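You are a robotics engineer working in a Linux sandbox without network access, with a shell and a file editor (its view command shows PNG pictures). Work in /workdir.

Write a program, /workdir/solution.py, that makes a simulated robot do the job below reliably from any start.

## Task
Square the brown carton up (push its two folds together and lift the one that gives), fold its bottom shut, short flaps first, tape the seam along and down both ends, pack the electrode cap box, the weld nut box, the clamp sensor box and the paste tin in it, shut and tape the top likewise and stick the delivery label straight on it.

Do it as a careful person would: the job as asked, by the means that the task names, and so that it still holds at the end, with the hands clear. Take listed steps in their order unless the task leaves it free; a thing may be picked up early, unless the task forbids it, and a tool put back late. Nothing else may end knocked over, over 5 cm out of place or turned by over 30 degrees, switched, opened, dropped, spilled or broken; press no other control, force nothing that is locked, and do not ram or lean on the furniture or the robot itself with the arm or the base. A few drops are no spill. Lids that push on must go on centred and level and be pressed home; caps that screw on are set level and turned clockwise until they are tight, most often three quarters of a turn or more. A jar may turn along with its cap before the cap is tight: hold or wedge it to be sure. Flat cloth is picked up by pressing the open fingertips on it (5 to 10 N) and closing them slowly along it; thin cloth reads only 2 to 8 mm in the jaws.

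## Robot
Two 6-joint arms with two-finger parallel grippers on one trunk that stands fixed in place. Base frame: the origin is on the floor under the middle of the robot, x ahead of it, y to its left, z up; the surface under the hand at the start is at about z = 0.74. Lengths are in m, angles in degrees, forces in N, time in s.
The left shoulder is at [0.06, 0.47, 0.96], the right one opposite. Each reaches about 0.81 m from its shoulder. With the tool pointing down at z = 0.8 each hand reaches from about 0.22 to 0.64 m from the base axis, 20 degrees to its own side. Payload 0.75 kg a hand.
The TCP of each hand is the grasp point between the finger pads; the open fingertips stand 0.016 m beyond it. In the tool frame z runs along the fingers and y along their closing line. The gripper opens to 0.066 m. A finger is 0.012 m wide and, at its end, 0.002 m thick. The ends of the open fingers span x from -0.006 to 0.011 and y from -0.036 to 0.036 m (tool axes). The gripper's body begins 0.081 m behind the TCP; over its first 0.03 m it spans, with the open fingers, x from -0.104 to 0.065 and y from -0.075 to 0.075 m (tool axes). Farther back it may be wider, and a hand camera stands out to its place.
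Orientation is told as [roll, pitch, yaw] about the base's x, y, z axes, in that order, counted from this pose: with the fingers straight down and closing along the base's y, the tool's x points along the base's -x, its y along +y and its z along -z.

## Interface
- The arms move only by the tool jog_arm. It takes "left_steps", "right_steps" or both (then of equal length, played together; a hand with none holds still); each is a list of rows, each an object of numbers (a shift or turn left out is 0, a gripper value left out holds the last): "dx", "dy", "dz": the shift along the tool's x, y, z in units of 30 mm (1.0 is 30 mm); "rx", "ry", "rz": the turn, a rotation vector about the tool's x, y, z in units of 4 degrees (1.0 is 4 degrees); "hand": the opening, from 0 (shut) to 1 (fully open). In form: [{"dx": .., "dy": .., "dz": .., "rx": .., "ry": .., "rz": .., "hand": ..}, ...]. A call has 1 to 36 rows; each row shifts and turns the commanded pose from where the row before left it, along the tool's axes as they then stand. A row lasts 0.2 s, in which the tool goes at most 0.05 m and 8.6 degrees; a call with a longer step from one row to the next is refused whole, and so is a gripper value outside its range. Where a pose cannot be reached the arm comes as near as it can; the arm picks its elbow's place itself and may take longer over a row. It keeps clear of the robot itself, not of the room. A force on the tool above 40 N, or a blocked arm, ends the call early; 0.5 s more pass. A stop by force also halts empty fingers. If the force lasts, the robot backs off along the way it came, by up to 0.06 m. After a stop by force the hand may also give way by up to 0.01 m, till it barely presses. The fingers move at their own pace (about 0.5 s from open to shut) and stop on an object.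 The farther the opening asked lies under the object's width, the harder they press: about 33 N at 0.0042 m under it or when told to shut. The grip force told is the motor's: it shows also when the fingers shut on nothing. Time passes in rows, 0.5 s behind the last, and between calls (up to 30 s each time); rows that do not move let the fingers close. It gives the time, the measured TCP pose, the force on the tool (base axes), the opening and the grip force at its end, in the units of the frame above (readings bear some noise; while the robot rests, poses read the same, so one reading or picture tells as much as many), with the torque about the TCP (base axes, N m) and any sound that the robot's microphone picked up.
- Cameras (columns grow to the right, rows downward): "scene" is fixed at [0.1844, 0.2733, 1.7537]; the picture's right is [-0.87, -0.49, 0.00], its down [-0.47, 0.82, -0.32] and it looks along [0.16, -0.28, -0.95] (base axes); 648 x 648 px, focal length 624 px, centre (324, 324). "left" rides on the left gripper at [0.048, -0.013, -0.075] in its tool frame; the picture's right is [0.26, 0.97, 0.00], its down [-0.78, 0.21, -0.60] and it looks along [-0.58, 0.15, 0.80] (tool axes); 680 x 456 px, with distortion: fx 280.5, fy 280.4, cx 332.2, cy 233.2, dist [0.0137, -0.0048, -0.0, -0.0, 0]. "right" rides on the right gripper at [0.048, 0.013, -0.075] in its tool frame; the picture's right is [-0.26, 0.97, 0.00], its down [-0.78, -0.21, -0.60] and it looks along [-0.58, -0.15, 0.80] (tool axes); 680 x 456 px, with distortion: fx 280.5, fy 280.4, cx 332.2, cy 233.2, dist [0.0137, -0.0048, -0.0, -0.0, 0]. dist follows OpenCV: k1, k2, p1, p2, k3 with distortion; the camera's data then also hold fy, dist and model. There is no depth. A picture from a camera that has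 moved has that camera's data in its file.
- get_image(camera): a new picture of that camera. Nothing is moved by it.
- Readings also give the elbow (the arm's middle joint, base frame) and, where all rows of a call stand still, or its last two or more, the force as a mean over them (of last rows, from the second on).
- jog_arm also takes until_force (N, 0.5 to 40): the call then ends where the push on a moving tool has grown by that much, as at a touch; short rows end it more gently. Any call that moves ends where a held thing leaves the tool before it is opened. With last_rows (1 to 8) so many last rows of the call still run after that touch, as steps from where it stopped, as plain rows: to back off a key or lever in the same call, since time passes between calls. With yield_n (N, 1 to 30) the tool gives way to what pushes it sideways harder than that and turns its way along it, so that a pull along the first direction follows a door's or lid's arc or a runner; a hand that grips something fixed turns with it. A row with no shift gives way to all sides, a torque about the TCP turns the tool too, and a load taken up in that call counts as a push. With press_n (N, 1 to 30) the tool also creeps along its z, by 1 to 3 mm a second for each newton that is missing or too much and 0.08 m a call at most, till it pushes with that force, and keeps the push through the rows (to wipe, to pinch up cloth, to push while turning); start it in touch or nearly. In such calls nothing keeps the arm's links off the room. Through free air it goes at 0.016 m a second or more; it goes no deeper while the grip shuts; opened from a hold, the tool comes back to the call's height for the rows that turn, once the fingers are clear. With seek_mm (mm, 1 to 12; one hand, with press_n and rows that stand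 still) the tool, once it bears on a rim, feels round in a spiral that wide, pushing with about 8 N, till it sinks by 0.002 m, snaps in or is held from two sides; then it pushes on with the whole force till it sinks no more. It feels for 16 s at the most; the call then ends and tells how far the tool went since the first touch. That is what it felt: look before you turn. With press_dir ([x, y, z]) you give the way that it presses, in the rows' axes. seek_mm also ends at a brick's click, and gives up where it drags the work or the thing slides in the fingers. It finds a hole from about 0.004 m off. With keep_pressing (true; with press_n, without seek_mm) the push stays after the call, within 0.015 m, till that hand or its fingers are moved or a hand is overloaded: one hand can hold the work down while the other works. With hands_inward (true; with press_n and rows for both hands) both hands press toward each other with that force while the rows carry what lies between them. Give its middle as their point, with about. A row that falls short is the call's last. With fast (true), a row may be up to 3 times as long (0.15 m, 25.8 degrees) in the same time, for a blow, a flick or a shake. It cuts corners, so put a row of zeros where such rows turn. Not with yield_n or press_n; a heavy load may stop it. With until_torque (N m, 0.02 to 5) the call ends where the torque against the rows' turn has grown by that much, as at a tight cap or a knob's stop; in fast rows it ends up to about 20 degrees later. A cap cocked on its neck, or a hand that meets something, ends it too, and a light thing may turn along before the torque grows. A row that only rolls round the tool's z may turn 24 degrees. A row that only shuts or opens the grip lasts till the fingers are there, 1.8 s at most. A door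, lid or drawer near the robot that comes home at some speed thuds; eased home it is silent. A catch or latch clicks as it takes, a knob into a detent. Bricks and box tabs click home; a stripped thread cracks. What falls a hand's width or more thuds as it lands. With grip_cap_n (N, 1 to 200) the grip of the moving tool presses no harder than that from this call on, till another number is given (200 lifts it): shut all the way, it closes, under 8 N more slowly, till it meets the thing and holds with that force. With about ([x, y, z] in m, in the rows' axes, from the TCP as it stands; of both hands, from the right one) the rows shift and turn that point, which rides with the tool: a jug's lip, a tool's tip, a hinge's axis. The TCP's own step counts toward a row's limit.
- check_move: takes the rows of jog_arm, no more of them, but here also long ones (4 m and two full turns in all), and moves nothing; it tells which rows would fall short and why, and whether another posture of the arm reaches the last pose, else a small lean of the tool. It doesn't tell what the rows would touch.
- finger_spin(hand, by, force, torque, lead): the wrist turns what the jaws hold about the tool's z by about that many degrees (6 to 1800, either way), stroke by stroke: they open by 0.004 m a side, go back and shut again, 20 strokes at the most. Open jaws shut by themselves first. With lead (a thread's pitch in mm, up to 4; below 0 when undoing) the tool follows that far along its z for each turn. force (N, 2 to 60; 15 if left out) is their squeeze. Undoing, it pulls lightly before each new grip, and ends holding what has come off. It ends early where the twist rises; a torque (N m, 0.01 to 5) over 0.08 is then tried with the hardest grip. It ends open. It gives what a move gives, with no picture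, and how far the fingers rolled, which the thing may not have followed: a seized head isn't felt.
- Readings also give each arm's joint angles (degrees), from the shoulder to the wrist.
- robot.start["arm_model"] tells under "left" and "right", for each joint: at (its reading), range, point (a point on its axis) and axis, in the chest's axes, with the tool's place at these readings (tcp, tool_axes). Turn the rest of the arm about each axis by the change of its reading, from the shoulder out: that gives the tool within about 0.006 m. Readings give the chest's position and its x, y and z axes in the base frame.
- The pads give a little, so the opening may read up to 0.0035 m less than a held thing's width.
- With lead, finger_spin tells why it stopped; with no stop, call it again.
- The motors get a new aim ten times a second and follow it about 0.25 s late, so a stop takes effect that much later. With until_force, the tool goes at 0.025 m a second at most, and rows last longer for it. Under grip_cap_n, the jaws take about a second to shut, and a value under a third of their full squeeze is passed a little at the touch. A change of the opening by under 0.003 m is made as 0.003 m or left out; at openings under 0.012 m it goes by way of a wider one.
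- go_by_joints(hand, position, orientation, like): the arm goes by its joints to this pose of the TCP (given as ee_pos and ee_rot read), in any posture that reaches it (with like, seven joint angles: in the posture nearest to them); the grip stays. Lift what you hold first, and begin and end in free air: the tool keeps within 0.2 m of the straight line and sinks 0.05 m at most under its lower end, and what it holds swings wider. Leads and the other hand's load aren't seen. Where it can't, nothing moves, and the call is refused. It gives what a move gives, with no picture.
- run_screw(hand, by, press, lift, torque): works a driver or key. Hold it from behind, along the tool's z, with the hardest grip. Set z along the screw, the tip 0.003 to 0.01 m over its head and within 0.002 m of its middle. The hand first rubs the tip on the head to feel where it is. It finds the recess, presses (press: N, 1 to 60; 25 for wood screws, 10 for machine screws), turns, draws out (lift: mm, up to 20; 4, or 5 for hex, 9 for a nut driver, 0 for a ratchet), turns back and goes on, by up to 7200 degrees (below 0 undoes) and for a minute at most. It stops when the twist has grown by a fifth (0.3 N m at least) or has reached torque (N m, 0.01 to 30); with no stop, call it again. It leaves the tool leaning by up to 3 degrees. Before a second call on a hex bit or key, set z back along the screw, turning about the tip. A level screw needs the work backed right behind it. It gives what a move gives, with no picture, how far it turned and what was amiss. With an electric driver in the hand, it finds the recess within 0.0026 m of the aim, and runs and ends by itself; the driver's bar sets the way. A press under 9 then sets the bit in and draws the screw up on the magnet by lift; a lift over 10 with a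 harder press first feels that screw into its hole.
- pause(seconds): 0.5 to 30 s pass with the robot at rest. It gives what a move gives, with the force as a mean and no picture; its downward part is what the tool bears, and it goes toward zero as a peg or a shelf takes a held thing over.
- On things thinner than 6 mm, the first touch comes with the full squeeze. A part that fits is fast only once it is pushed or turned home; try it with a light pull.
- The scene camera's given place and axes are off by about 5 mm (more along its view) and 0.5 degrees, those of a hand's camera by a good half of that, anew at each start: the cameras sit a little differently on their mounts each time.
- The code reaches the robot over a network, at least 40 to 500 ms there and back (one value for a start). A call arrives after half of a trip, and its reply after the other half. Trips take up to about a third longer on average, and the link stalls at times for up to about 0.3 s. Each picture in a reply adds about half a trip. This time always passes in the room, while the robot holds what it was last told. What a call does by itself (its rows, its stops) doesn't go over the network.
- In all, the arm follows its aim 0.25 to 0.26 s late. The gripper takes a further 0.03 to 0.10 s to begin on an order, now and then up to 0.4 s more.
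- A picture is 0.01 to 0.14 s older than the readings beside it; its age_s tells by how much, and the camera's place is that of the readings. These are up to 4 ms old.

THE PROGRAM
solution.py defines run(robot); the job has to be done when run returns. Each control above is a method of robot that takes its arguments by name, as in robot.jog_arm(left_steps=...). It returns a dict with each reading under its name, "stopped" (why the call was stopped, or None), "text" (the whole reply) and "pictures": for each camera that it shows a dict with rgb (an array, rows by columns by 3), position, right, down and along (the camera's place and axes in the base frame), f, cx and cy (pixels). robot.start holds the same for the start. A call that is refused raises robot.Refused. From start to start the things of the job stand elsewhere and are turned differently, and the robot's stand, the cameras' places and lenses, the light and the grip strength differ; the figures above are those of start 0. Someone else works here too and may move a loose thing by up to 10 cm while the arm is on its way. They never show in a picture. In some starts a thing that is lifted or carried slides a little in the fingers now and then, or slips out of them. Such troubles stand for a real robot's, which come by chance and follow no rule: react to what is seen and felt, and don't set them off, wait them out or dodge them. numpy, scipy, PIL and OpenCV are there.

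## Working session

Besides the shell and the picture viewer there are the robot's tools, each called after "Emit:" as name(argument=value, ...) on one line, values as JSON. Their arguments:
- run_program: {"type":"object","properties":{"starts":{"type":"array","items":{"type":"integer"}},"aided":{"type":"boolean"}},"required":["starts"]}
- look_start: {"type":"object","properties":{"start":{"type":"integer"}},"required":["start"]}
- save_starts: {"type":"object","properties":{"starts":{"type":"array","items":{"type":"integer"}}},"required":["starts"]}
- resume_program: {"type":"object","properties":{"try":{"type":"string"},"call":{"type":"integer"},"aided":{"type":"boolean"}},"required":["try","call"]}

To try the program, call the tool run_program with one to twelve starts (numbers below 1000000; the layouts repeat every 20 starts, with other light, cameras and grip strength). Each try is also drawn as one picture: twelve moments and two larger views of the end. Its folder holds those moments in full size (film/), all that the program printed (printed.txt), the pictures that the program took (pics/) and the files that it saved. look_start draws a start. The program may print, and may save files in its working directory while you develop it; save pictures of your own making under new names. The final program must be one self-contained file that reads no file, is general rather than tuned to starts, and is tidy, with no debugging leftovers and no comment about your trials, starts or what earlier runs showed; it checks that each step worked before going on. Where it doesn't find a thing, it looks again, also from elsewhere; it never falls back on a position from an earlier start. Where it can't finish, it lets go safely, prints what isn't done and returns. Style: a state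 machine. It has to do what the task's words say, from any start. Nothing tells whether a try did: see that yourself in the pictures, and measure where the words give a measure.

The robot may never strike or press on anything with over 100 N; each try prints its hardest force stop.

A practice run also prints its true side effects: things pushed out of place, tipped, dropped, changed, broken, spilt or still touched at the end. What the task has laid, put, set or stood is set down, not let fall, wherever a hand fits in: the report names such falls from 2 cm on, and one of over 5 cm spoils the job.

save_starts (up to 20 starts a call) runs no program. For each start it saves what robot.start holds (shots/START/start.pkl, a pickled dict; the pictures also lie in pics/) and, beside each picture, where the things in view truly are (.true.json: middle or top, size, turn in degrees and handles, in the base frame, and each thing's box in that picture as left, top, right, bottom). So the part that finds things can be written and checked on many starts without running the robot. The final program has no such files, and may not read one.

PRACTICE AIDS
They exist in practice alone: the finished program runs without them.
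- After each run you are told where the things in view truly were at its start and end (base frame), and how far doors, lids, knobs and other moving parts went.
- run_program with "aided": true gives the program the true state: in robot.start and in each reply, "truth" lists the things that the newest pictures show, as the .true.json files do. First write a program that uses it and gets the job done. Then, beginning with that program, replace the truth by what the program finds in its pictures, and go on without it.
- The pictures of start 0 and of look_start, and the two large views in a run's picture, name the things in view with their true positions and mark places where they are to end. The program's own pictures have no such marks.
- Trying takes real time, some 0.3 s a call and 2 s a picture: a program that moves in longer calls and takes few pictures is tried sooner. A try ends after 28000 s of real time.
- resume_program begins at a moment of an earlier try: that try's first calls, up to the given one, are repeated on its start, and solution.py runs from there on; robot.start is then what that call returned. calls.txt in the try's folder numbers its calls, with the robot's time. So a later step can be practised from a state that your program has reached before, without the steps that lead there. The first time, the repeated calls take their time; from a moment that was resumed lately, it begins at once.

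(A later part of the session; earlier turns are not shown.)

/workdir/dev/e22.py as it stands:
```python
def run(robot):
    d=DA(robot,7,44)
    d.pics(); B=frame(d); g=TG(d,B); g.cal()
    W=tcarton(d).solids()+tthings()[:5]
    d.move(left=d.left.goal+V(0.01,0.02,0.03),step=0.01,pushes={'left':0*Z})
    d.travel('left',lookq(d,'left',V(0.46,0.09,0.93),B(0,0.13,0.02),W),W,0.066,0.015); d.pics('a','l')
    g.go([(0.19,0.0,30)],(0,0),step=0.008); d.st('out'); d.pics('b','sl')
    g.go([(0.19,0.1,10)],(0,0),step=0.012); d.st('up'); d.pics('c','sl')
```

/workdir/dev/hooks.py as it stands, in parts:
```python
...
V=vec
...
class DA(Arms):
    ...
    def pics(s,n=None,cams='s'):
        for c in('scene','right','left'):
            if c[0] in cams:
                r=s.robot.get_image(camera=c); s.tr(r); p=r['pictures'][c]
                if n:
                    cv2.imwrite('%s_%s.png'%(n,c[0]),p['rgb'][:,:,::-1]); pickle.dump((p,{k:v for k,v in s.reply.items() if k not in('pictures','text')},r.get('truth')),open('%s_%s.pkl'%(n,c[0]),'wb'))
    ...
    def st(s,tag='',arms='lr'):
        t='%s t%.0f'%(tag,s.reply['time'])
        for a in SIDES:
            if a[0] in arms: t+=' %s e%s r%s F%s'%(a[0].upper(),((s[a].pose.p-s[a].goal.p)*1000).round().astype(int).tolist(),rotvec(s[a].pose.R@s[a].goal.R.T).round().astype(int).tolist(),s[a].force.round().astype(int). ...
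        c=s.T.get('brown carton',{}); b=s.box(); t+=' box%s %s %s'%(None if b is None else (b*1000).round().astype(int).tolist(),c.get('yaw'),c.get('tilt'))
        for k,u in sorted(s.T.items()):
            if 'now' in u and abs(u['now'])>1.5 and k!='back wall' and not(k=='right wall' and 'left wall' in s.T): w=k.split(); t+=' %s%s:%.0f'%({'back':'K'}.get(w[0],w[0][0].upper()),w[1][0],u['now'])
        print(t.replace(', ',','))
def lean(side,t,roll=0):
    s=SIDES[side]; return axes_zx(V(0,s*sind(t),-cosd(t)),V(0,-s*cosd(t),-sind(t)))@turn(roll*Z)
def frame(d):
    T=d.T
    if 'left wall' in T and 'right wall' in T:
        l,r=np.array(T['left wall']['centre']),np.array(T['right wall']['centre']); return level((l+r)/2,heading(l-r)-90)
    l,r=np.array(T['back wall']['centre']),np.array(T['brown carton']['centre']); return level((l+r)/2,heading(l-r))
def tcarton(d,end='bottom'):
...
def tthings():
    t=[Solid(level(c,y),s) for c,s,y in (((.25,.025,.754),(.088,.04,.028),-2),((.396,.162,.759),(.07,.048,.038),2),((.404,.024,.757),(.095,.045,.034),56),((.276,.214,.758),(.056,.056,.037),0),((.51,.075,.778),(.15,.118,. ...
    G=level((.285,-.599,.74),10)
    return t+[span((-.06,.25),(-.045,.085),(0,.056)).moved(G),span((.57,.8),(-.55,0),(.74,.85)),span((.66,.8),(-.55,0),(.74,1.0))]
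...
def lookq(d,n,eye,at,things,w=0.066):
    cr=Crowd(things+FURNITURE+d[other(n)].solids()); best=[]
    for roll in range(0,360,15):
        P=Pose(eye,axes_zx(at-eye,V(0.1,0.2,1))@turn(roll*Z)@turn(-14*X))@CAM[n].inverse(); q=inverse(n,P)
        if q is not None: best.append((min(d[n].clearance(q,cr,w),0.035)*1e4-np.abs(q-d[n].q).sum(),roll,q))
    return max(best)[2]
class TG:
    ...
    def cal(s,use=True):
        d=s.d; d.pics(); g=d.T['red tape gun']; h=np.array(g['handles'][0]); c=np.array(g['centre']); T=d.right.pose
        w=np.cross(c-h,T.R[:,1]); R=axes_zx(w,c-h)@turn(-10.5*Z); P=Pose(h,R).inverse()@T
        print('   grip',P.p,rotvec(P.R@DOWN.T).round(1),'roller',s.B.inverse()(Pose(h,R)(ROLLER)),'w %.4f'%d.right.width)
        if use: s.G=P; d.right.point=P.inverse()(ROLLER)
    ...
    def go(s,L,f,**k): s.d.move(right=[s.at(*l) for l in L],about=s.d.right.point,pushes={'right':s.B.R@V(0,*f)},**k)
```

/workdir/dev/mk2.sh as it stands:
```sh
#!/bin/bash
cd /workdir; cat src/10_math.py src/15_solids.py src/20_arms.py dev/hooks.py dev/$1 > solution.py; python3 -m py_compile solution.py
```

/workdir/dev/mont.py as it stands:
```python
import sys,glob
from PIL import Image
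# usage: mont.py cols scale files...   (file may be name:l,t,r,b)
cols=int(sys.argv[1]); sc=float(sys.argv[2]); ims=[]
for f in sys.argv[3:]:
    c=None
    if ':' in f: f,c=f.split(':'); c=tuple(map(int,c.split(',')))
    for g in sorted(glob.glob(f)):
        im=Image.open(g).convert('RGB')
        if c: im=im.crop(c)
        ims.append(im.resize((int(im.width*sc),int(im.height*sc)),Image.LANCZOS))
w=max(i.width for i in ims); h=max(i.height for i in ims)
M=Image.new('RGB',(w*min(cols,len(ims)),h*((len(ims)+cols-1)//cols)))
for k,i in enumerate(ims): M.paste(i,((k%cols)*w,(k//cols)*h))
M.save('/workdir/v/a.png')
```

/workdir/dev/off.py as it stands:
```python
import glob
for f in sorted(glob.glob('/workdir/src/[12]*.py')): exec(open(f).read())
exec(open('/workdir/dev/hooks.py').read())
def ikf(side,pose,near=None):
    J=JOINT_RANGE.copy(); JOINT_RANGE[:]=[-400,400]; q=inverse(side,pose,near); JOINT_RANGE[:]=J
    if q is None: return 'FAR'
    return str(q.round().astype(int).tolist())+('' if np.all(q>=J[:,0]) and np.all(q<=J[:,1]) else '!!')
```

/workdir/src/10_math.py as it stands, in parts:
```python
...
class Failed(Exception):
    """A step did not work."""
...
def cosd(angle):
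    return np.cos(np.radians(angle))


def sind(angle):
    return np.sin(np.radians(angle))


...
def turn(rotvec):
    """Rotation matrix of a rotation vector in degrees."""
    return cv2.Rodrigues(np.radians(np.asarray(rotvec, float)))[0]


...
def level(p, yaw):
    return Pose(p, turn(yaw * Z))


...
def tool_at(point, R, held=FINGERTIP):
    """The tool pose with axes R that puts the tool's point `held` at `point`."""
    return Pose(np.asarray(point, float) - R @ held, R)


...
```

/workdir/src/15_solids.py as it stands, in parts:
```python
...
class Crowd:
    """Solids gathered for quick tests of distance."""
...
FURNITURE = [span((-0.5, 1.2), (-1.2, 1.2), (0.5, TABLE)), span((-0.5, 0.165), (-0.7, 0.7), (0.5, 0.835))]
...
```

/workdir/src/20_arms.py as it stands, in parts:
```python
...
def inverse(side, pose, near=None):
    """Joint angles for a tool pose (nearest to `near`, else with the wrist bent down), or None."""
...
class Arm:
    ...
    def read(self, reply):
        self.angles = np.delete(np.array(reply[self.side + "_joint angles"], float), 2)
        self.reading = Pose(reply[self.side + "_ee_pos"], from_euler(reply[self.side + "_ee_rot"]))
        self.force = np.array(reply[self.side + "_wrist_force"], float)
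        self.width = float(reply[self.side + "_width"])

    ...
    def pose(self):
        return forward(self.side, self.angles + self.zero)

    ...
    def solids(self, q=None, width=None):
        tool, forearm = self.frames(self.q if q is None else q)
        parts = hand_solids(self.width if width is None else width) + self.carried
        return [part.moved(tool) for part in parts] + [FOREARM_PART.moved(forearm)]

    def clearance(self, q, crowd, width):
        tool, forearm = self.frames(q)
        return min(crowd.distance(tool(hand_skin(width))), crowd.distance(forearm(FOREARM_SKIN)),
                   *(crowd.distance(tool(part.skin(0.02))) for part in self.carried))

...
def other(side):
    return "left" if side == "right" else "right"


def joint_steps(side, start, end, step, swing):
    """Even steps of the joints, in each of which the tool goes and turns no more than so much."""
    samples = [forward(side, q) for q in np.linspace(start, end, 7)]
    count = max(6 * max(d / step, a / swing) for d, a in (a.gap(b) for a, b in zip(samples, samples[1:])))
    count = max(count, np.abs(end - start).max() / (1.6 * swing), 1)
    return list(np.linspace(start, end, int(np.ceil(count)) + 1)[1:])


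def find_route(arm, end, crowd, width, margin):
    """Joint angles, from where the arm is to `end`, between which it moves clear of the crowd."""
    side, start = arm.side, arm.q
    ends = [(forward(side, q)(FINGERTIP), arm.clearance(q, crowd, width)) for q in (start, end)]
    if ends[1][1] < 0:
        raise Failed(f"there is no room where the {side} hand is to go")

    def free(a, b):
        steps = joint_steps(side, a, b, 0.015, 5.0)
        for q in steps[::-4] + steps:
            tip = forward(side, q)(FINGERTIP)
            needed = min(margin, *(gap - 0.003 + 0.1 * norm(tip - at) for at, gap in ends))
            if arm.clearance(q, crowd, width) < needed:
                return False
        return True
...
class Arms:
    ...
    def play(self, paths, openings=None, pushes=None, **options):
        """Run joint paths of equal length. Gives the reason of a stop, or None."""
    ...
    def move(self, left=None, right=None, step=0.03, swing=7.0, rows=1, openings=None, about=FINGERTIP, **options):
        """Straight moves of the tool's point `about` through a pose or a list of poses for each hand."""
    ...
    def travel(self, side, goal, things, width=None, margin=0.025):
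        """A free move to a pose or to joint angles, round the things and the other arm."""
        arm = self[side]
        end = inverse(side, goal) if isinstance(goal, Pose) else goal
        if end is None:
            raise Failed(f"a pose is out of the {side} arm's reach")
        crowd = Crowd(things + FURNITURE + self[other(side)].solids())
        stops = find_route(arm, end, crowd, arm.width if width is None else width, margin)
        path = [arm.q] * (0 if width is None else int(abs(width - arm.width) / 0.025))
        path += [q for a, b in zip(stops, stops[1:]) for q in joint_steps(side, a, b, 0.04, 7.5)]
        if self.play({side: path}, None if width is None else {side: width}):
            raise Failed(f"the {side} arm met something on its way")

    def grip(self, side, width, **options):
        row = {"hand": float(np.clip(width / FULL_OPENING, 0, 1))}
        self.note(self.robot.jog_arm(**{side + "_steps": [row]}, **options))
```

Emit:
resume_program(try="043_start7", call=122, aided=true)

```text
start 7: the program ran to its end; ended at 223 s after 20 calls; force stops 0; side effects: spares back bottom is still touched; spares gun is still touched; picture: runs/047_start7/film.png
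truly, at the start (base frame, m): brown carton middle [0.335, -0.165, 0.742], turned -90.0 degrees; electrode cap box middle [0.25, 0.025, 0.754], turned -2.0 degrees; brown carton inside top [0.29, -0.165, 0.828], turned -90.0 degrees; weld nut box middle [0.396, 0.162, 0.759], turned -178.0 degrees; clamp sensor box middle [0.402, 0.024, 0.757], turned 55.0 degrees; paste tin middle [0.276, 0.214, 0.758], turned 58.0 degrees; delivery label middle [0.5, 0.075, 0.815], turned -90.0 degrees; brown carton back top flap middle [0.429, -0.335, 0.752], turned to 0.0 degrees (shut 90.0, open 0.0); brown carton back wall middle [0.335, -0.335, 0.752], turned to 178.0 degrees (shut 90.0, open 0.0); leaflet middle [0.669, -0.27, 0.873], turned -90.0 degrees; brown carton front top flap middle [0.429, -0.165, 0.742], turned to 0.0 degrees (shut 90.0, open 0.0); brown carton left top flap middle [0.425, -0.13, 0.749], turned to 0.0 degrees (shut 90.0, open 0.0); brown carton left wall middle [0.335, -0.13, 0.749], turned to 2.0 degrees (shut 90.0, open 0.0); brown carton back bottom flap middle [0.241, -0.335, 0.752], turned to 0.0 degrees (shut 90.0, open 0.0); red tape gun middle [0.374, -0.566, 0.769], turned 10.0 degrees; brown carton front bottom flap middle [0.241, -0.165, 0.742], turned to 0.0 degrees (shut 90.0, open 0.0)
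truly, at the end (base frame, m): brown carton middle [0.23, -0.206, 0.876], turned -87.0 degrees; electrode cap box middle [0.25, 0.025, 0.754], turned -2.0 degrees; brown carton inside top [0.316, -0.201, 0.921], turned -87.0 degrees; weld nut box middle [0.396, 0.162, 0.759], turned -178.0 degrees; clamp sensor box middle [0.404, 0.024, 0.757], turned 56.0 degrees; paste tin middle [0.276, 0.214, 0.758], turned 58.0 degrees; delivery label middle [0.5, 0.075, 0.815], turned -90.0 degrees; red tape gun middle [0.3, -0.036, 1.072], turned -86.0 degrees; brown carton left bottom flap middle [0.312, -0.124, 0.923], turned to 90.0 degrees (shut 90.0, open 0.0); brown carton left wall middle [0.31, -0.081, 0.876], turned to 89.1 degrees (shut 90.0, open 0.0); brown carton back bottom flap middle [0.36, -0.202, 0.927], turned to 90.3 degrees (shut 90.0, open 0.0); brown carton back wall middle [0.403, -0.199, 0.876], turned to 90.9 degrees (shut 90.0, open 0.0); brown carton front bottom flap middle [0.273, -0.204, 0.927], turned to 90.1 degrees (shut 90.0, open 0.0); brown carton right bottom flap middle [0.321, -0.281, 0.923], turned to 90.0 degrees (shut 90.0, open 0.0); brown carton front top flap middle [0.233, -0.206, 0.783], turned to 3.8 degrees (shut 90.0, open 0.0); brown carton right wall middle [0.323, -0.324, 0.876], turned to 89.1 degrees (shut 90.0, open 0.0)
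truly, parts that move: brown carton back top flap turns from 90 (shut) to 0 (open) degrees: 0 at the start, 0 to 0 on the way, 0 at the end; brown carton back wall turns from 90 (shut) to 0 (open) degrees: 178 at the start, 90.9 to 178 on the way, 90.9 at the end; brown carton front top flap turns from 90 (shut) to 0 (open) degrees: 0 at the start, -0.4 to 3.9 on the way, 3.8 at the end; brown carton left top flap turns from 90 (shut) to 0 (open) degrees: 0 at the start, 0 to 0 on the way, 0 at the end; brown carton left wall turns from 90 (shut) to 0 (open) degrees: 2 at the start, 2 to 89.1 on the way, 89.1 at the end; brown carton back bottom flap turns from 90 (shut) to 0 (open) degrees: 0 at the start, 0 to 90.3 on the way, 90.3 at the end; brown carton front bottom flap turns from 90 (shut) to 0 (open) degrees: 0 at the start, 0 to 90.3 on the way, 90.1 at the end; brown carton left bottom flap turns from 90 (shut) to 0 (open) degrees: 90 at the start, 90 to 90 on the way, 90 at the end
   grip [ 0.0432 -0.0035 -0.0117] [ 0.  -2.2  0.1] roller [0.0008 0.0308 0.0658] w 0.0194
hold t201 L e[2,4,-4] r[1,1,0] F[-1,3,19] box[320,-197,876] -88.0 90 Kb:90 Fb:90 Ft:2 Lb:90 Lw:89 Rb:90
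  NOTE heard: rip, rip
edge t204 R e[-2,0,-2] r[0,0,0] F[-1,-10,4] box[320,-196,876] -88.0 90 Kb:90 Fb:90 Lb:90 Lw:89 Rb:90
corner [ -2. 129.  62.] t206 R e[-1,-1,-2] r[0,0,0] F[-1,-10,1] box[320,-196,876] -88.0 90 Kb:90 Fb:90 Lb:90 Lw:89 Rb:90
  NOTE heard: rip
corner [ -1. 136.  53.] t207 R e[0,-2,-4] r[1,0,0] F[-1,-13,-1] box[320,-197,876] -88.0 90 Kb:90 Fb:90 Lb:90 Lw:89 Rb:90
  NOTE the left forearm leant on something, up to 6 N
corner [ -1. 138.  50.] t209 R e[0,-4,5] r[3,0,-1] F[-4,-23,1] box[322,-196,876] -88.0 90 Kb:90 Fb:90 Lb:90 Lw:89 Rb:90
  NOTE the left forearm leant on something, up to 6 N
down [  2. 138.  49.] t210 R e[1,-5,17] r[3,-2,-1] F[0,6,11] box[322,-196,876] -88.0 90 Kb:90 Fb:90 Lb:90 Lw:89 Rb:90
  NOTE the left forearm leant on something, up to 10 N
down [  5. 138.  49.] t212 R e[1,-4,31] r[3,-3,-1] F[0,8,18] box[322,-196,876] -88.0 90 Kb:90 Fb:90 Lb:90 Lw:89 Rb:90
  NOTE the left forearm leant on something, up to 11 N
down [  9. 138.  48.] t213 R e[2,-4,46] r[3,-4,-1] F[0,6,25] box[322,-196,876] -88.0 90 Kb:90 Fb:90 Lb:90 Lw:89 Rb:90
  NOTE the left forearm leant on something, up to 15 N
down [ 13. 139.  47.] t215 R e[3,-4,60] r[3,-5,0] F[0,12,32] box[322,-196,876] -88.0 90 Kb:90 Fb:90 Lb:90 Lw:89 Rb:90
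   grip [ 0.0409 -0.0041 -0.0115] [ 0.  -0.1  0.3] roller [0.0062 0.1375 0.045 ] w 0.0192
  NOTE the left forearm leant on something, up to 15 N
50 [  3. 138.  42.] t217 R e[-14,9,40] r[-3,-4,3] F[1,26,15] box[317,-202,876] -87.0 90 Kb:90 Fb:90 Ft:4 Lb:90 Lw:89 Rb:90
44 [  2. 138.  44.] t218 R e[-15,8,45] r[-2,-4,3] F[1,21,19] box[316,-202,876] -87.0 90 Kb:90 Fb:90 Ft:4 Lb:90 Lw:89 Rb:90
38 [  2. 139.  45.] t219 R e[-15,8,47] r[-2,-4,3] F[0,22,22] box[316,-202,876] -87.0 90 Kb:90 Fb:90 Ft:4 Lb:90 Lw:89 Rb:90
32 [  4. 141.  47.] t220 R e[-14,6,49] r[-2,-5,3] F[0,21,25] box[316,-202,876] -87.0 90 Kb:90 Fb:90 Ft:4 Lb:90 Lw:89 Rb:90
26 [  4. 144.  46.] t222 R e[-14,6,50] r[-1,-5,3] F[-2,19,27] box[316,-202,876] -87.0 90 Kb:90 Fb:90 Ft:4 Lb:90 Lw:89 Rb:90
   grip [ 0.0422 -0.0044 -0.0124] [ 0.1  1.4 -4.2] roller [-0.0085  0.1296  0.0511] w 0.0204
```

```bash
cd /workdir; cat > dev/e21.py <<'E'
def run(robot):
    d=DA(robot,7,43)
    d.pics(); B=frame(d); g=TG(d,B); g.cal()
    W=tcarton(d).solids()+tthings()[:5]
    H=lambda z: tool_at(B(0.066,0.09,0.053+z),B.R@turn(-33*Z)@lean('left',66,-85))
    d.travel('left',H(0.025),W,0,0.015); d.move(left=H(0.003),step=0.006,pushes={'left':-15*Z}); d.st('hold','l')
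    def rl(): return '%s c%.3f'%((B.inverse()(d.right.pose(d.right.point))*1000).round(),d.right.clearance(d.right.q,Crowd(d.left.solids()),0.02))
    g.go([(0.124,0.065,0)],(1,-7),step=0.01); d.st('edge','r')
    g.go([(0.135,0.06,30),(0.143,0.052,60)],(0,-2)); d.st('corner %s'%rl(),'r')
    g.go([(0.143,0.036,60)],(0,-2),step=0.005); d.st('gap %s'%rl(),'r')
    g.go([(0.136,0.036,60)],(-3,-2),step=0.003); d.st('in %s'%rl(),'r')
    for z in (0.025,0.01,-0.005):
        g.go([(0.136,z,60)],(-3,-2),step=0.005); d.st('down %s'%rl(),'r')
    g.cal(0)
    for psi in (50,44,38,32,26):
        n=max(0,-(0.012+0.012*cosd(psi-90)+0.026*sind(psi-90)))
        g.go([(0.136+n,-0.005,psi)],(-3,-2),swing=3); d.st('%d %s'%(psi,rl()),'r')
    g.cal(0); d.pics('b','s')
E
dev/mk2.sh e21.py; python3 - <<'E'
exec(open('/workdir/dev/off.py').read())
B=level((0.318,-0.197,0.876),2)
P=tool_at(B(0.066,0.09,0.053+0.025),B.R@turn(-33*Z)@lean('left',66,-85)); print(ikf('left',P),P.R[:,0])
E
```

```text
[44, 58, 37, 66, 76, -4] [-0.8356  0.5435 -0.0796]
```

Emit:
resume_program(try="043_start7", call=122, aided=true)

```text
start 7: the program ran to its end; ended at 222 s after 19 calls; force stops 0; side effects: spares back bottom is still touched; spares gun is still touched; picture: runs/048_start7/film.png
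truly, at the start (base frame, m): brown carton middle [0.335, -0.165, 0.742], turned -90.0 degrees; electrode cap box middle [0.25, 0.025, 0.754], turned -2.0 degrees; brown carton inside top [0.29, -0.165, 0.828], turned -90.0 degrees; weld nut box middle [0.396, 0.162, 0.759], turned -178.0 degrees; clamp sensor box middle [0.402, 0.024, 0.757], turned 55.0 degrees; paste tin middle [0.276, 0.214, 0.758], turned 58.0 degrees; delivery label middle [0.5, 0.075, 0.815], turned -90.0 degrees; brown carton back top flap middle [0.429, -0.335, 0.752], turned to 0.0 degrees (shut 90.0, open 0.0); brown carton back wall middle [0.335, -0.335, 0.752], turned to 178.0 degrees (shut 90.0, open 0.0); leaflet middle [0.669, -0.27, 0.873], turned -90.0 degrees; brown carton front top flap middle [0.429, -0.165, 0.742], turned to 0.0 degrees (shut 90.0, open 0.0); brown carton left top flap middle [0.425, -0.13, 0.749], turned to 0.0 degrees (shut 90.0, open 0.0); brown carton left wall middle [0.335, -0.13, 0.749], turned to 2.0 degrees (shut 90.0, open 0.0); brown carton back bottom flap middle [0.241, -0.335, 0.752], turned to 0.0 degrees (shut 90.0, open 0.0); red tape gun middle [0.374, -0.566, 0.769], turned 10.0 degrees; brown carton front bottom flap middle [0.241, -0.165, 0.742], turned to 0.0 degrees (shut 90.0, open 0.0)
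truly, at the end (base frame, m): brown carton middle [0.233, -0.199, 0.876], turned -88.0 degrees; electrode cap box middle [0.25, 0.025, 0.754], turned -2.0 degrees; brown carton inside top [0.32, -0.196, 0.921], turned -88.0 degrees; weld nut box middle [0.396, 0.162, 0.759], turned -178.0 degrees; clamp sensor box middle [0.404, 0.024, 0.757], turned 56.0 degrees; paste tin middle [0.276, 0.214, 0.758], turned 58.0 degrees; delivery label middle [0.5, 0.075, 0.815], turned -90.0 degrees; red tape gun middle [0.308, -0.035, 1.019], turned -92.0 degrees; brown carton left bottom flap middle [0.317, -0.119, 0.923], turned to 89.9 degrees (shut 90.0, open 0.0); brown carton left wall middle [0.316, -0.075, 0.876], turned to 89.1 degrees (shut 90.0, open 0.0); brown carton back bottom flap middle [0.364, -0.197, 0.927], turned to 90.1 degrees (shut 90.0, open 0.0); brown carton back wall middle [0.407, -0.196, 0.876], turned to 90.9 degrees (shut 90.0, open 0.0); brown carton front bottom flap middle [0.276, -0.197, 0.927], turned to 90.1 degrees (shut 90.0, open 0.0); brown carton right bottom flap middle [0.323, -0.276, 0.923], turned to 89.9 degrees (shut 90.0, open 0.0); brown carton front top flap middle [0.234, -0.199, 0.783], turned to 1.5 degrees (shut 90.0, open 0.0); brown carton right wall middle [0.324, -0.319, 0.876], turned to 89.1 degrees (shut 90.0, open 0.0)
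truly, parts that move: brown carton back top flap turns from 90 (shut) to 0 (open) degrees: 0 at the start, 0 to 0 on the way, 0 at the end; brown carton back wall turns from 90 (shut) to 0 (open) degrees: 178 at the start, 90.9 to 178 on the way, 90.9 at the end; brown carton front top flap turns from 90 (shut) to 0 (open) degrees: 0 at the start, 0 to 2.6 on the way, 1.5 at the end; brown carton left top flap turns from 90 (shut) to 0 (open) degrees: 0 at the start, 0 to 0 on the way, 0 at the end; brown carton left wall turns from 90 (shut) to 0 (open) degrees: 2 at the start, 2 to 89.1 on the way, 89.1 at the end; brown carton back bottom flap turns from 90 (shut) to 0 (open) degrees: 0 at the start, 0 to 90.3 on the way, 90.1 at the end; brown carton front bottom flap turns from 90 (shut) to 0 (open) degrees: 0 at the start, 0 to 90.3 on the way, 90.1 at the end; brown carton left bottom flap turns from 90 (shut) to 0 (open) degrees: 90 at the start, 89.9 to 90 on the way, 89.9 at the end
   grip [ 0.0432 -0.0035 -0.0117] [ 0.  -2.2  0.1] roller [0.0008 0.0308 0.0658] w 0.0194
hold t201 L e[2,3,-4] r[1,1,0] F[10,-8,20] box[318,-197,876] -88.0 90 Kb:90 Fb:90 Ft:2 Lb:90 Lw:89 Rb:90
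  NOTE heard: rip, rip
edge t204 R e[-2,0,-2] r[0,0,0] F[-1,-10,4] box[320,-196,876] -88.0 90 Kb:90 Fb:90 Ft:2 Lb:90 Lw:89 Rb:90
  NOTE heard: rip
corner [ -2. 145.  42.] c0.003 t207 R e[-1,-2,-6] r[2,1,0] F[-1,-24,-4] box[320,-197,876] -88.0 90 Kb:90 Fb:90 Ft:2 Lb:90 Lw:89 Rb:90
gap [ -2. 146.  28.] c-0.006 t208 R e[-1,0,-4] r[1,1,0] F[0,1,1] box[320,-197,876] -88.0 90 Kb:90 Fb:90 Ft:2 Lb:90 Lw:89 Rb:90
in [ -2. 139.  27.] c-0.003 t210 R e[-1,-2,-3] r[2,0,0] F[2,30,-7] box[320,-197,876] -88.0 90 Kb:90 Fb:90 Ft:2 Lb:90 Lw:89 Rb:90
down [ -2. 139.  16.] c-0.005 t211 R e[-1,-2,-2] r[3,0,0] F[1,5,1] box[320,-197,876] -88.0 90 Kb:90 Fb:90 Ft:2 Lb:90 Lw:89 Rb:90
down [ -2. 139.   1.] c-0.000 t213 R e[-1,-2,-2] r[2,0,0] F[-1,5,1] box[320,-197,876] -88.0 90 Kb:90 Fb:90 Ft:2 Lb:90 Lw:89 Rb:90
down [ -2. 139. -13.] c0.005 t214 R e[-1,-2,-3] r[2,0,0] F[0,5,1] box[320,-197,876] -88.0 90 Kb:90 Fb:90 Ft:2 Lb:90 Lw:89 Rb:90
   grip [ 0.0397 -0.0034 -0.0114] [ 0.  -1.4  0.6] roller [-0.0044  0.1372 -0.0164] w 0.0194
50 [ -1. 138. -14.] c0.007 t216 R e[1,-2,-5] r[2,0,0] F[2,22,-9] box[320,-197,876] -88.0 90 Kb:90 Fb:90 Lb:90 Lw:89 Rb:90
44 [ -1. 137. -14.] c0.010 t218 R e[1,-3,-6] r[2,0,0] F[1,23,-9] box[320,-197,876] -88.0 90 Kb:90 Fb:90 Lb:90 Lw:89 Rb:90
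38 [ -1. 141.  -9.] c0.007 t219 R e[0,-1,-1] r[2,0,0] F[3,23,-6] box[320,-197,876] -88.0 90 Kb:90 Fb:90 Lb:90 Lw:89 Rb:90
32 [ -1. 148.  -7.] c0.010 t220 R e[-2,1,1] r[2,0,0] F[2,21,-4] box[320,-197,876] -88.0 90 Kb:90 Fb:90 Lb:90 Lw:89 Rb:90
26 [ -3. 152.  -4.] c0.008 t221 R e[-4,1,4] r[3,0,1] F[1,20,-3] box[320,-197,876] -88.0 90 Kb:90 Fb:90 Lb:90 Lw:89 Rb:90
   grip [ 0.042  -0.0041 -0.0116] [ 0.  -0.6  0.7] roller [-0.0078  0.1527 -0.0049] w 0.0195
```

```bash
cd /workdir; tail -5 runs/048_start7/calls.txt | tr '\n' ';'; sed -i 's/DA(robot,7,44)/DA(robot,7,48)/; s/V(0.46,0.09,0.93)/V(0.47,0.11,0.93)/' dev/e22.py; dev/mk2.sh e22.py
```

```text
137 218.9 s jog_arm;138 220.2 s jog_arm;139 221.4 s jog_arm;140 221.8 s get_image;141 222.2 s get_image;
```

Emit:
resume_program(try="048_start7", call=139, aided=true)

```text
start 7: the program crashed; ended at 225 s after 4 calls; force stops 1, the hardest at 40 N; side effects: spares back bottom is still touched; spares gun is still touched; picture: runs/049_start7/film.png
truly, at the start (base frame, m): brown carton middle [0.335, -0.165, 0.742], turned -90.0 degrees; electrode cap box middle [0.25, 0.025, 0.754], turned -2.0 degrees; brown carton inside top [0.29, -0.165, 0.828], turned -90.0 degrees; weld nut box middle [0.396, 0.162, 0.759], turned -178.0 degrees; clamp sensor box middle [0.402, 0.024, 0.757], turned 55.0 degrees; paste tin middle [0.276, 0.214, 0.758], turned 58.0 degrees; delivery label middle [0.5, 0.075, 0.815], turned -90.0 degrees; brown carton back top flap middle [0.429, -0.335, 0.752], turned to 0.0 degrees (shut 90.0, open 0.0); brown carton back wall middle [0.335, -0.335, 0.752], turned to 178.0 degrees (shut 90.0, open 0.0); leaflet middle [0.669, -0.27, 0.873], turned -90.0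 degrees; brown carton front top flap middle [0.429, -0.165, 0.742], turned to 0.0 degrees (shut 90.0, open 0.0); brown carton left top flap middle [0.425, -0.13, 0.749], turned to 0.0 degrees (shut 90.0, open 0.0); brown carton left wall middle [0.335, -0.13, 0.749], turned to 2.0 degrees (shut 90.0, open 0.0); brown carton back bottom flap middle [0.241, -0.335, 0.752], turned to 0.0 degrees (shut 90.0, open 0.0); red tape gun middle [0.374, -0.566, 0.769], turned 10.0 degrees; brown carton front bottom flap middle [0.241, -0.165, 0.742], turned to 0.0 degrees (shut 90.0, open 0.0)
truly, at the end (base frame, m): brown carton middle [0.252, -0.211, 0.883], turned -77.0 degrees; electrode cap box middle [0.25, 0.025, 0.754], turned -2.0 degrees; brown carton inside top [0.336, -0.192, 0.929], turned -77.0 degrees; weld nut box middle [0.396, 0.162, 0.759], turned -178.0 degrees; clamp sensor box middle [0.404, 0.024, 0.757], turned 56.0 degrees; paste tin middle [0.276, 0.214, 0.758], turned 58.0 degrees; delivery label middle [0.5, 0.075, 0.815], turned -90.0 degrees; red tape gun middle [0.302, -0.029, 1.02], turned -91.0 degrees; brown carton left bottom flap middle [0.319, -0.116, 0.93], turned to 89.8 degrees (shut 90.0, open 0.0); brown carton left wall middle [0.311, -0.075, 0.882], turned to 89.1 degrees (shut 90.0, open 0.0); brown carton back bottom flap middle [0.379, -0.185, 0.935], turned to 90.1 degrees (shut 90.0, open 0.0); brown carton back wall middle [0.422, -0.176, 0.885], turned to 90.9 degrees (shut 90.0, open 0.0); brown carton front bottom flap middle [0.294, -0.201, 0.934], turned to 90.1 degrees (shut 90.0, open 0.0); brown carton right bottom flap middle [0.354, -0.27, 0.932], turned to 89.8 degrees (shut 90.0, open 0.0); brown carton right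 wall middle [0.364, -0.313, 0.886], turned to 89.1 degrees (shut 90.0, open 0.0); brown carton front top flap middle [0.253, -0.213, 0.789], turned to 0.1 degrees (shut 90.0, open 0.0)
truly, parts that move: brown carton back top flap turns from 90 (shut) to 0 (open) degrees: 0 at the start, 0 to 0 on the way, 0 at the end; brown carton back wall turns from 90 (shut) to 0 (open) degrees: 178 at the start, 90.9 to 178 on the way, 90.9 at the end; brown carton front top flap turns from 90 (shut) to 0 (open) degrees: 0 at the start, 0 to 2.6 on the way, 0.1 at the end; brown carton left top flap turns from 90 (shut) to 0 (open) degrees: 0 at the start, 0 to 0 on the way, 0 at the end; brown carton left wall turns from 90 (shut) to 0 (open) degrees: 2 at the start, 2 to 89.1 on the way, 89.1 at the end; brown carton back bottom flap turns from 90 (shut) to 0 (open) degrees: 0 at the start, 0 to 90.3 on the way, 90.1 at the end; brown carton front bottom flap turns from 90 (shut) to 0 (open) degrees: 0 at the start, 0 to 90.3 on the way, 90.1 at the end; brown carton left bottom flap turns from 90 (shut) to 0 (open) degrees: 90 at the start, 89.8 to 90 on the way, 89.8 at the end
   grip [ 0.042  -0.0041 -0.0116] [ 0.  -0.6  0.7] roller [-0.0098  0.1528 -0.0049] w 0.0195
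  NOTE stopped in row 1 (left hand): the force on the tool passed its limit at 40 N (the readings are from after the stop); the commanded pose is now the measured one
Traceback (most recent call last):
  File "solution.py", line 624, in run
    d.travel('left',lookq(d,'left',V(0.47,0.11,0.93),B(0,0.13,0.02),W),W,0.066,0.015); d.pics('a','l')
    ~~~~~~~~^^^^^^^^^^^^^^^^^^^^^^^^^^^^^^^^^^^^^^^^^^^^^^^^^^^^^^^^^^^^^^^^^^^^^^^^^
  File "solution.py", line 519, in travel
    raise Failed(f"the {side} arm met something on its way")
<run_path>.Failed: the left arm met something on its way
```

```bash
cd /workdir; R=runs/049_start7; rm v/a.png; python3 dev/mont.py 3 1.6 $R/a_l.png:150,0,430,330 $R/b_l.png:150,0,430,330 $R/c_l.png:150,0,430,330
```

```text
Traceback (most recent call last):
  File "/workdir/dev/mont.py", line 12, in <module>
    w=max(i.width for i in ims); h=max(i.height for i in ims)
ValueError: max() iterable argument is empty
```

View /workdir/v/a.png

```text
The path /workdir/v/a.png does not exist. Please provide a valid path.
```

```bash
cd /workdir; python3 - <<'E'
s=open('src/20_arms.py').read()
a=s.index("        crowd = Crowd(things + FURNITURE + self[other(side)].solids())"); b=s.index("            raise Failed(f\"the {side} arm met something")
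s=s[:a]+'''        crowd = Crowd(things + FURNITURE + self[other(side)].solids())
        last = arm.width if width is None else width
        if arm.clearance(end, crowd, last) < 0:
            raise Failed(f"there is no room where the {side} hand is to go")
        narrow = min(arm.width, last)
        stops = find_route(arm, end, crowd, narrow, margin)
        path = [arm.q] * int((arm.width - narrow) / 0.025)
        path += [q for a, b in zip(stops, stops[1:]) for q in joint_steps(side, a, b, 0.04, 7.5)]
        widths = [narrow] * (len(path) + 1) + [last] * 2 * (last > narrow)
        if self.play({side: path + [end] * 2 * (last > narrow)}, None if width is None else {side: widths}):
'''+s[b:]
s=s.replace('''    if ends[1][1] < 0:
        raise Failed(f"there is no room where the {side} hand is to go")
''','')
open('src/20_arms.py','w').write(s)
E
sed -i 's/W,0.066,0.015); d.pics/W,0.04,0.015); d.pics/; s/V(0.01,0.02,0.03)/V(0.0,0.04,0.03)/' dev/e22.py; dev/mk2.sh e22.py
```

```text
(no output)
```

Emit:
resume_program(try="048_start7", call=139, aided=true)

```text
start 7: the program ran to its end; ended at 236 s after 11 calls; force stops 1, the hardest at 40 N; side effects: spares gun is still touched; picture: runs/050_start7/film.png
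truly, at the start (base frame, m): brown carton middle [0.335, -0.165, 0.742], turned -90.0 degrees; electrode cap box middle [0.25, 0.025, 0.754], turned -2.0 degrees; brown carton inside top [0.29, -0.165, 0.828], turned -90.0 degrees; weld nut box middle [0.396, 0.162, 0.759], turned -178.0 degrees; clamp sensor box middle [0.402, 0.024, 0.757], turned 55.0 degrees; paste tin middle [0.276, 0.214, 0.758], turned 58.0 degrees; delivery label middle [0.5, 0.075, 0.815], turned -90.0 degrees; brown carton back top flap middle [0.429, -0.335, 0.752], turned to 0.0 degrees (shut 90.0, open 0.0); brown carton back wall middle [0.335, -0.335, 0.752], turned to 178.0 degrees (shut 90.0, open 0.0); leaflet middle [0.669, -0.27, 0.873], turned -90.0 degrees; brown carton front top flap middle [0.429, -0.165, 0.742], turned to 0.0 degrees (shut 90.0, open 0.0); brown carton left top flap middle [0.425, -0.13, 0.749], turned to 0.0 degrees (shut 90.0, open 0.0); brown carton left wall middle [0.335, -0.13, 0.749], turned to 2.0 degrees (shut 90.0, open 0.0); brown carton back bottom flap middle [0.241, -0.335, 0.752], turned to 0.0 degrees (shut 90.0, open 0.0); red tape gun middle [0.374, -0.566, 0.769], turned 10.0 degrees; brown carton front bottom flap middle [0.241, -0.165, 0.742], turned to 0.0 degrees (shut 90.0, open 0.0)
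truly, at the end (base frame, m): brown carton middle [0.211, -0.224, 0.876], turned -101.0 degrees; electrode cap box middle [0.25, 0.025, 0.754], turned -2.0 degrees; brown carton inside top [0.296, -0.241, 0.921], turned -101.0 degrees; clamp sensor box middle [0.404, 0.024, 0.757], turned 56.0 degrees; delivery label middle [0.5, 0.075, 0.815], turned -90.0 degrees; red tape gun middle [0.317, -0.029, 1.13], turned -85.0 degrees; brown carton left wall middle [0.319, -0.123, 0.876], turned to 89.1 degrees (shut 90.0, open 0.0); label feeder middle [0.526, 0.075, 0.777], turned -90.0 degrees; brown carton left bottom flap middle [0.31, -0.165, 0.923], turned to 89.8 degrees (shut 90.0, open 0.0); brown carton left top flap middle [0.319, -0.123, 0.787], turned to 0.0 degrees (shut 90.0, open 0.0); brown carton back bottom flap middle [0.338, -0.252, 0.927], turned to 90.1 degrees (shut 90.0, open 0.0); brown carton back wall middle [0.38, -0.261, 0.876], turned to 90.9 degrees (shut 90.0, open 0.0); brown carton front bottom flap middle [0.253, -0.233, 0.927], turned to 90.1 degrees (shut 90.0, open 0.0); brown carton back top flap middle [0.381, -0.261, 0.783], turned to -0.5 degrees (shut 90.0, open 0.0); brown carton front top flap middle [0.211, -0.224, 0.783], turned to 1.2 degrees (shut 90.0, open 0.0); brown carton right bottom flap middle [0.281, -0.32, 0.923], turned to 89.8 degrees (shut 90.0, open 0.0)
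truly, parts that move: brown carton back top flap turns from 90 (shut) to 0 (open) degrees: 0 at the start, -1.4 to 0 on the way, -0.5 at the end; brown carton back wall turns from 90 (shut) to 0 (open) degrees: 178 at the start, 90.9 to 178 on the way, 90.9 at the end; brown carton front top flap turns from 90 (shut) to 0 (open) degrees: 0 at the start, 0 to 1.2 on the way, 1.2 at the end; brown carton left top flap turns from 90 (shut) to 0 (open) degrees: 0 at the start, 0 to 0 on the way, 0 at the end; brown carton left wall turns from 90 (shut) to 0 (open) degrees: 2 at the start, 2 to 89.1 on the way, 89.1 at the end; brown carton back bottom flap turns from 90 (shut) to 0 (open) degrees: 0 at the start, 0 to 90.1 on the way, 90.1 at the end; brown carton front bottom flap turns from 90 (shut) to 0 (open) degrees: 0 at the start, 0 to 90.1 on the way, 90.1 at the end; brown carton left bottom flap turns from 90 (shut) to 0 (open) degrees: 89.9 at the start, 89.8 to 89.9 on the way, 89.8 at the end
   grip [ 0.042  -0.0041 -0.0116] [ 0.  -0.6  0.7] roller [-0.0122  0.1531 -0.0049] w 0.0195
  NOTE stopped in row 5 (left hand): the force on the tool passed its limit at 40 N (the readings are from after the stop); the commanded pose is now the measured one
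  NOTE heard: snap
out t231 L e[2,-2,14] r[-2,-2,-1] F[-1,0,-5] R e[1,-2,10] r[1,-1,0] F[-3,-18,-4] box[296,-242,876] -101.0 90 Kb:90 Fb:90 Lb:90 Lw:89
up t235 L e[2,-2,16] r[-2,-2,-1] F[0,-2,-3] R e[0,0,9] r[0,-1,0] F[1,15,-4] box[296,-242,876] -101.0 90 Kb:90 Fb:90 Lb:90 Lw:89
```

```bash
cd /workdir; R=runs/050_start7; python3 dev/mont.py 3 1.6 $R/a_l.png:150,0,430,330 $R/b_l.png:150,0,430,330 $R/c_l.png:150,0,430,330
```

```text
(no output)
```

View /workdir/v/a.png

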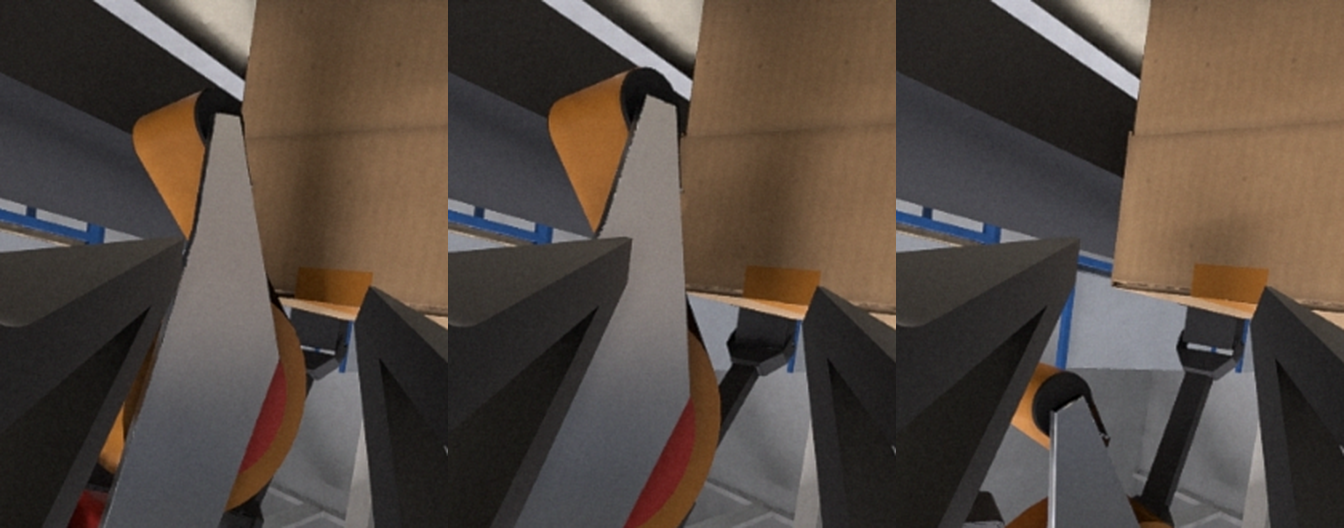

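```bash
cd /workdir; tail -20 runs/048_start7/calls.txt | tr '\n' ';'; cat > dev/e23.py <<'E'
def run(robot):
    d=DA(robot,7,48)
    d.pics(); B=frame(d); g=TG(d,B); g.cal()
    def rl(): return '%s'%((B.inverse()(d.right.pose(d.right.point))*1000).round())
    g.go([(0.136,0.044,64)],(-8,-2),step=0.003); d.st('in %s'%rl(),'r')
    for z in (0.03,0.015,0.0):
        g.go([(0.136,z,64)],(-8,-2),step=0.008); d.st('down %s'%rl(),'r')
    g.cal(0)
    for psi in (54,46,38,30,22):
        n=max(0,-(0.012+0.012*cosd(psi-90)+0.026*sind(psi-90)))
        g.go([(0.136+n,0.0,psi)],(-8,-2),swing=4); d.st('%d %s'%(psi,rl()),'r')
    g.go([(0.136+n,-0.02,psi)],(-8,-2),step=0.008); d.st('%d %s'%(psi,rl()),'r')
    g.cal(0); d.pics('b','s')
E
dev/mk2.sh e23.py
```

```text
122 194.4 s jog_arm;123 194.7 s get_image;124 195.2 s get_image;125 199.4 s jog_arm;126 201.0 s jog_arm;127 204.1 s jog_arm;128 206.9 s jog_arm;129 208.5 s jog_arm;130 209.9 s jog_arm;131 211.3 s jog_arm;132 212.7 s jog_arm;133 214.2 s jog_arm;134 214.7 s get_image;135 216.4 s jog_arm;136 217.7 s jog_arm;137 218.9 s jog_arm;138 220.2 s jog_arm;139 221.4 s jog_arm;140 221.8 s get_image;141 222.2 s get_image;
```

Emit:
resume_program(try="048_start7", call=128, aided=true)

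```text
start 7: the program ran to its end; ended at 222 s after 15 calls; force stops 0; side effects: spares back bottom is still touched; spares gun is still touched; picture: runs/051_start7/film.png
truly, at the start (base frame, m): brown carton middle [0.335, -0.165, 0.742], turned -90.0 degrees; electrode cap box middle [0.25, 0.025, 0.754], turned -2.0 degrees; brown carton inside top [0.29, -0.165, 0.828], turned -90.0 degrees; weld nut box middle [0.396, 0.162, 0.759], turned -178.0 degrees; clamp sensor box middle [0.402, 0.024, 0.757], turned 55.0 degrees; paste tin middle [0.276, 0.214, 0.758], turned 58.0 degrees; delivery label middle [0.5, 0.075, 0.815], turned -90.0 degrees; brown carton back top flap middle [0.429, -0.335, 0.752], turned to 0.0 degrees (shut 90.0, open 0.0); brown carton back wall middle [0.335, -0.335, 0.752], turned to 178.0 degrees (shut 90.0, open 0.0); leaflet middle [0.669, -0.27, 0.873], turned -90.0 degrees; brown carton front top flap middle [0.429, -0.165, 0.742], turned to 0.0 degrees (shut 90.0, open 0.0); brown carton left top flap middle [0.425, -0.13, 0.749], turned to 0.0 degrees (shut 90.0, open 0.0); brown carton left wall middle [0.335, -0.13, 0.749], turned to 2.0 degrees (shut 90.0, open 0.0); brown carton back bottom flap middle [0.241, -0.335, 0.752], turned to 0.0 degrees (shut 90.0, open 0.0); red tape gun middle [0.374, -0.566, 0.769], turned 10.0 degrees; brown carton front bottom flap middle [0.241, -0.165, 0.742], turned to 0.0 degrees (shut 90.0, open 0.0)
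truly, at the end (base frame, m): brown carton middle [0.234, -0.2, 0.876], turned -88.0 degrees; electrode cap box middle [0.25, 0.025, 0.754], turned -2.0 degrees; brown carton inside top [0.321, -0.196, 0.921], turned -88.0 degrees; weld nut box middle [0.396, 0.162, 0.759], turned -178.0 degrees; clamp sensor box middle [0.404, 0.024, 0.757], turned 56.0 degrees; paste tin middle [0.276, 0.214, 0.758], turned 58.0 degrees; delivery label middle [0.5, 0.075, 0.815], turned -90.0 degrees; red tape gun middle [0.313, -0.04, 1.017], turned -89.0 degrees; brown carton left bottom flap middle [0.317, -0.119, 0.923], turned to 89.9 degrees (shut 90.0, open 0.0); brown carton left wall middle [0.316, -0.076, 0.876], turned to 89.1 degrees (shut 90.0, open 0.0); brown carton back bottom flap middle [0.364, -0.197, 0.927], turned to 90.2 degrees (shut 90.0, open 0.0); brown carton back wall middle [0.408, -0.196, 0.876], turned to 90.9 degrees (shut 90.0, open 0.0); brown carton front bottom flap middle [0.277, -0.198, 0.927], turned to 90.2 degrees (shut 90.0, open 0.0); brown carton right bottom flap middle [0.324, -0.276, 0.923], turned to 89.9 degrees (shut 90.0, open 0.0); brown carton front top flap middle [0.235, -0.2, 0.783], turned to 1.3 degrees (shut 90.0, open 0.0); brown carton right wall middle [0.325, -0.319, 0.876], turned to 89.1 degrees (shut 90.0, open 0.0)
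truly, parts that move: brown carton back top flap turns from 90 (shut) to 0 (open) degrees: 0 at the start, 0 to 0 on the way, 0 at the end; brown carton back wall turns from 90 (shut) to 0 (open) degrees: 178 at the start, 90.9 to 178 on the way, 90.9 at the end; brown carton front top flap turns from 90 (shut) to 0 (open) degrees: 0 at the start, 0 to 2.6 on the way, 1.3 at the end; brown carton left top flap turns from 90 (shut) to 0 (open) degrees: 0 at the start, 0 to 0 on the way, 0 at the end; brown carton left wall turns from 90 (shut) to 0 (open) degrees: 2 at the start, 2 to 89.1 on the way, 89.1 at the end; brown carton back bottom flap turns from 90 (shut) to 0 (open) degrees: 0 at the start, 0 to 90.3 on the way, 90.2 at the end; brown carton front bottom flap turns from 90 (shut) to 0 (open) degrees: 0 at the start, 0 to 90.3 on the way, 90.2 at the end; brown carton left bottom flap turns from 90 (shut) to 0 (open) degrees: 90 at the start, 89.9 to 90 on the way, 89.9 at the end
   grip [ 0.0408 -0.0032 -0.0117] [ 0.  -1.9  0.2] roller [-0.0054  0.1432  0.0395] w 0.0194
  NOTE heard: rip
in [ -0. 137.  34.] t209 R e[3,-5,-2] r[3,0,-1] F[-2,-8,-2] box[320,-197,876] -88.0 90 Kb:90 Fb:90 Ft:2 Lb:90 Lw:89 Rb:90
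down [  1. 137.  22.] t210 R e[3,-4,-1] r[3,0,-1] F[1,7,2] box[320,-197,876] -88.0 90 Kb:90 Fb:90 Lb:90 Lw:89 Rb:90
  NOTE the left forearm leant on something, up to 4 N
down [  1. 136.   7.] t212 R e[5,-7,1] r[3,0,-2] F[-1,5,3] box[321,-197,876] -88.0 90 Kb:90 Fb:90 Lb:90 Lw:89 Rb:90
  NOTE the left forearm leant on something, up to 4 N
down [  1. 135.  -8.] t213 R e[5,-6,-1] r[2,0,-2] F[0,5,1] box[322,-198,876] -88.0 90 Kb:90 Fb:90 Lb:90 Lw:89 Rb:90
   grip [ 0.0398 -0.0029 -0.0113] [ 0.  -2.4  1.9] roller [ 0.003   0.1371 -0.0134] w 0.0197
54 [  2. 134. -12.] t215 R e[8,-8,-7] r[2,0,-2] F[2,28,-10] box[322,-198,876] -88.0 90 Kb:90 Fb:90 Lb:90 Lw:89 Rb:90
46 [  3. 133. -11.] t216 R e[7,-8,-8] r[2,0,-2] F[1,24,-9] box[322,-198,876] -88.0 90 Kb:90 Fb:90 Lb:90 Lw:89 Rb:90
38 [  3. 135.  -4.] t217 R e[5,-6,-2] r[1,0,-1] F[2,23,-5] box[322,-198,876] -88.0 90 Kb:90 Fb:90 Lb:90 Lw:89 Rb:90
30 [  3. 141.  -1.] t218 R e[3,-5,0] r[2,0,-1] F[1,22,-3] box[322,-198,876] -88.0 90 Kb:90 Fb:90 Lb:90 Lw:89 Rb:90
22 [  5. 147.   2.] t220 R e[3,-5,4] r[2,-1,-1] F[0,20,0] box[322,-198,876] -88.0 90 Kb:90 Fb:90 Lb:90 Lw:89 Rb:90
22 [  7. 156.  -7.] t221 R e[-1,2,16] r[3,-2,1] F[2,18,14] box[320,-198,876] -88.0 90 Kb:90 Fb:90 Lb:90 Lw:89 Rb:90
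   grip [ 0.0422 -0.0028 -0.0113] [-0.   0.6  1.9] roller [-0.001   0.1624 -0.0064] w 0.0198
```

```bash
cd /workdir; cat > dev/e24.py <<'E'
def run(robot):
    d=DA(robot,7,43)
    d.pics(); B=frame(d); g=TG(d,B); g.cal(); W=tcarton(d).solids()+tthings()[:5]
    def rl(): return '%s'%((B.inverse()(d.right.pose(d.right.point))*1000).round())
    d.travel('left',lookq(d,'left',V(0.19,-0.04,0.955),B(0,0.05,0.06),W,0.05),W,0.05,0.015)
    y=0.03
    for k,psi in enumerate((-15,-25,-33,-41)):
        g.go([(y,0.065,psi)],(1,-7),swing=4); d.st('psi %d %s'%(psi,rl()),'r'); y+=0.018
        g.go([(y,0.065,psi)],(1,-7),step=0.009); d.st('  moved %s'%rl(),'r'); d.pics('abcd'[k],'l')
    g.cal(0)
    g.go([(y,0.09,psi)],(0,0),step=0.009); d.pics('e','l');g.go([(y,0.11,0)],(0,0)); d.pics('f','ls')
E
dev/mk2.sh e24.py
```

```text
(no output)
```

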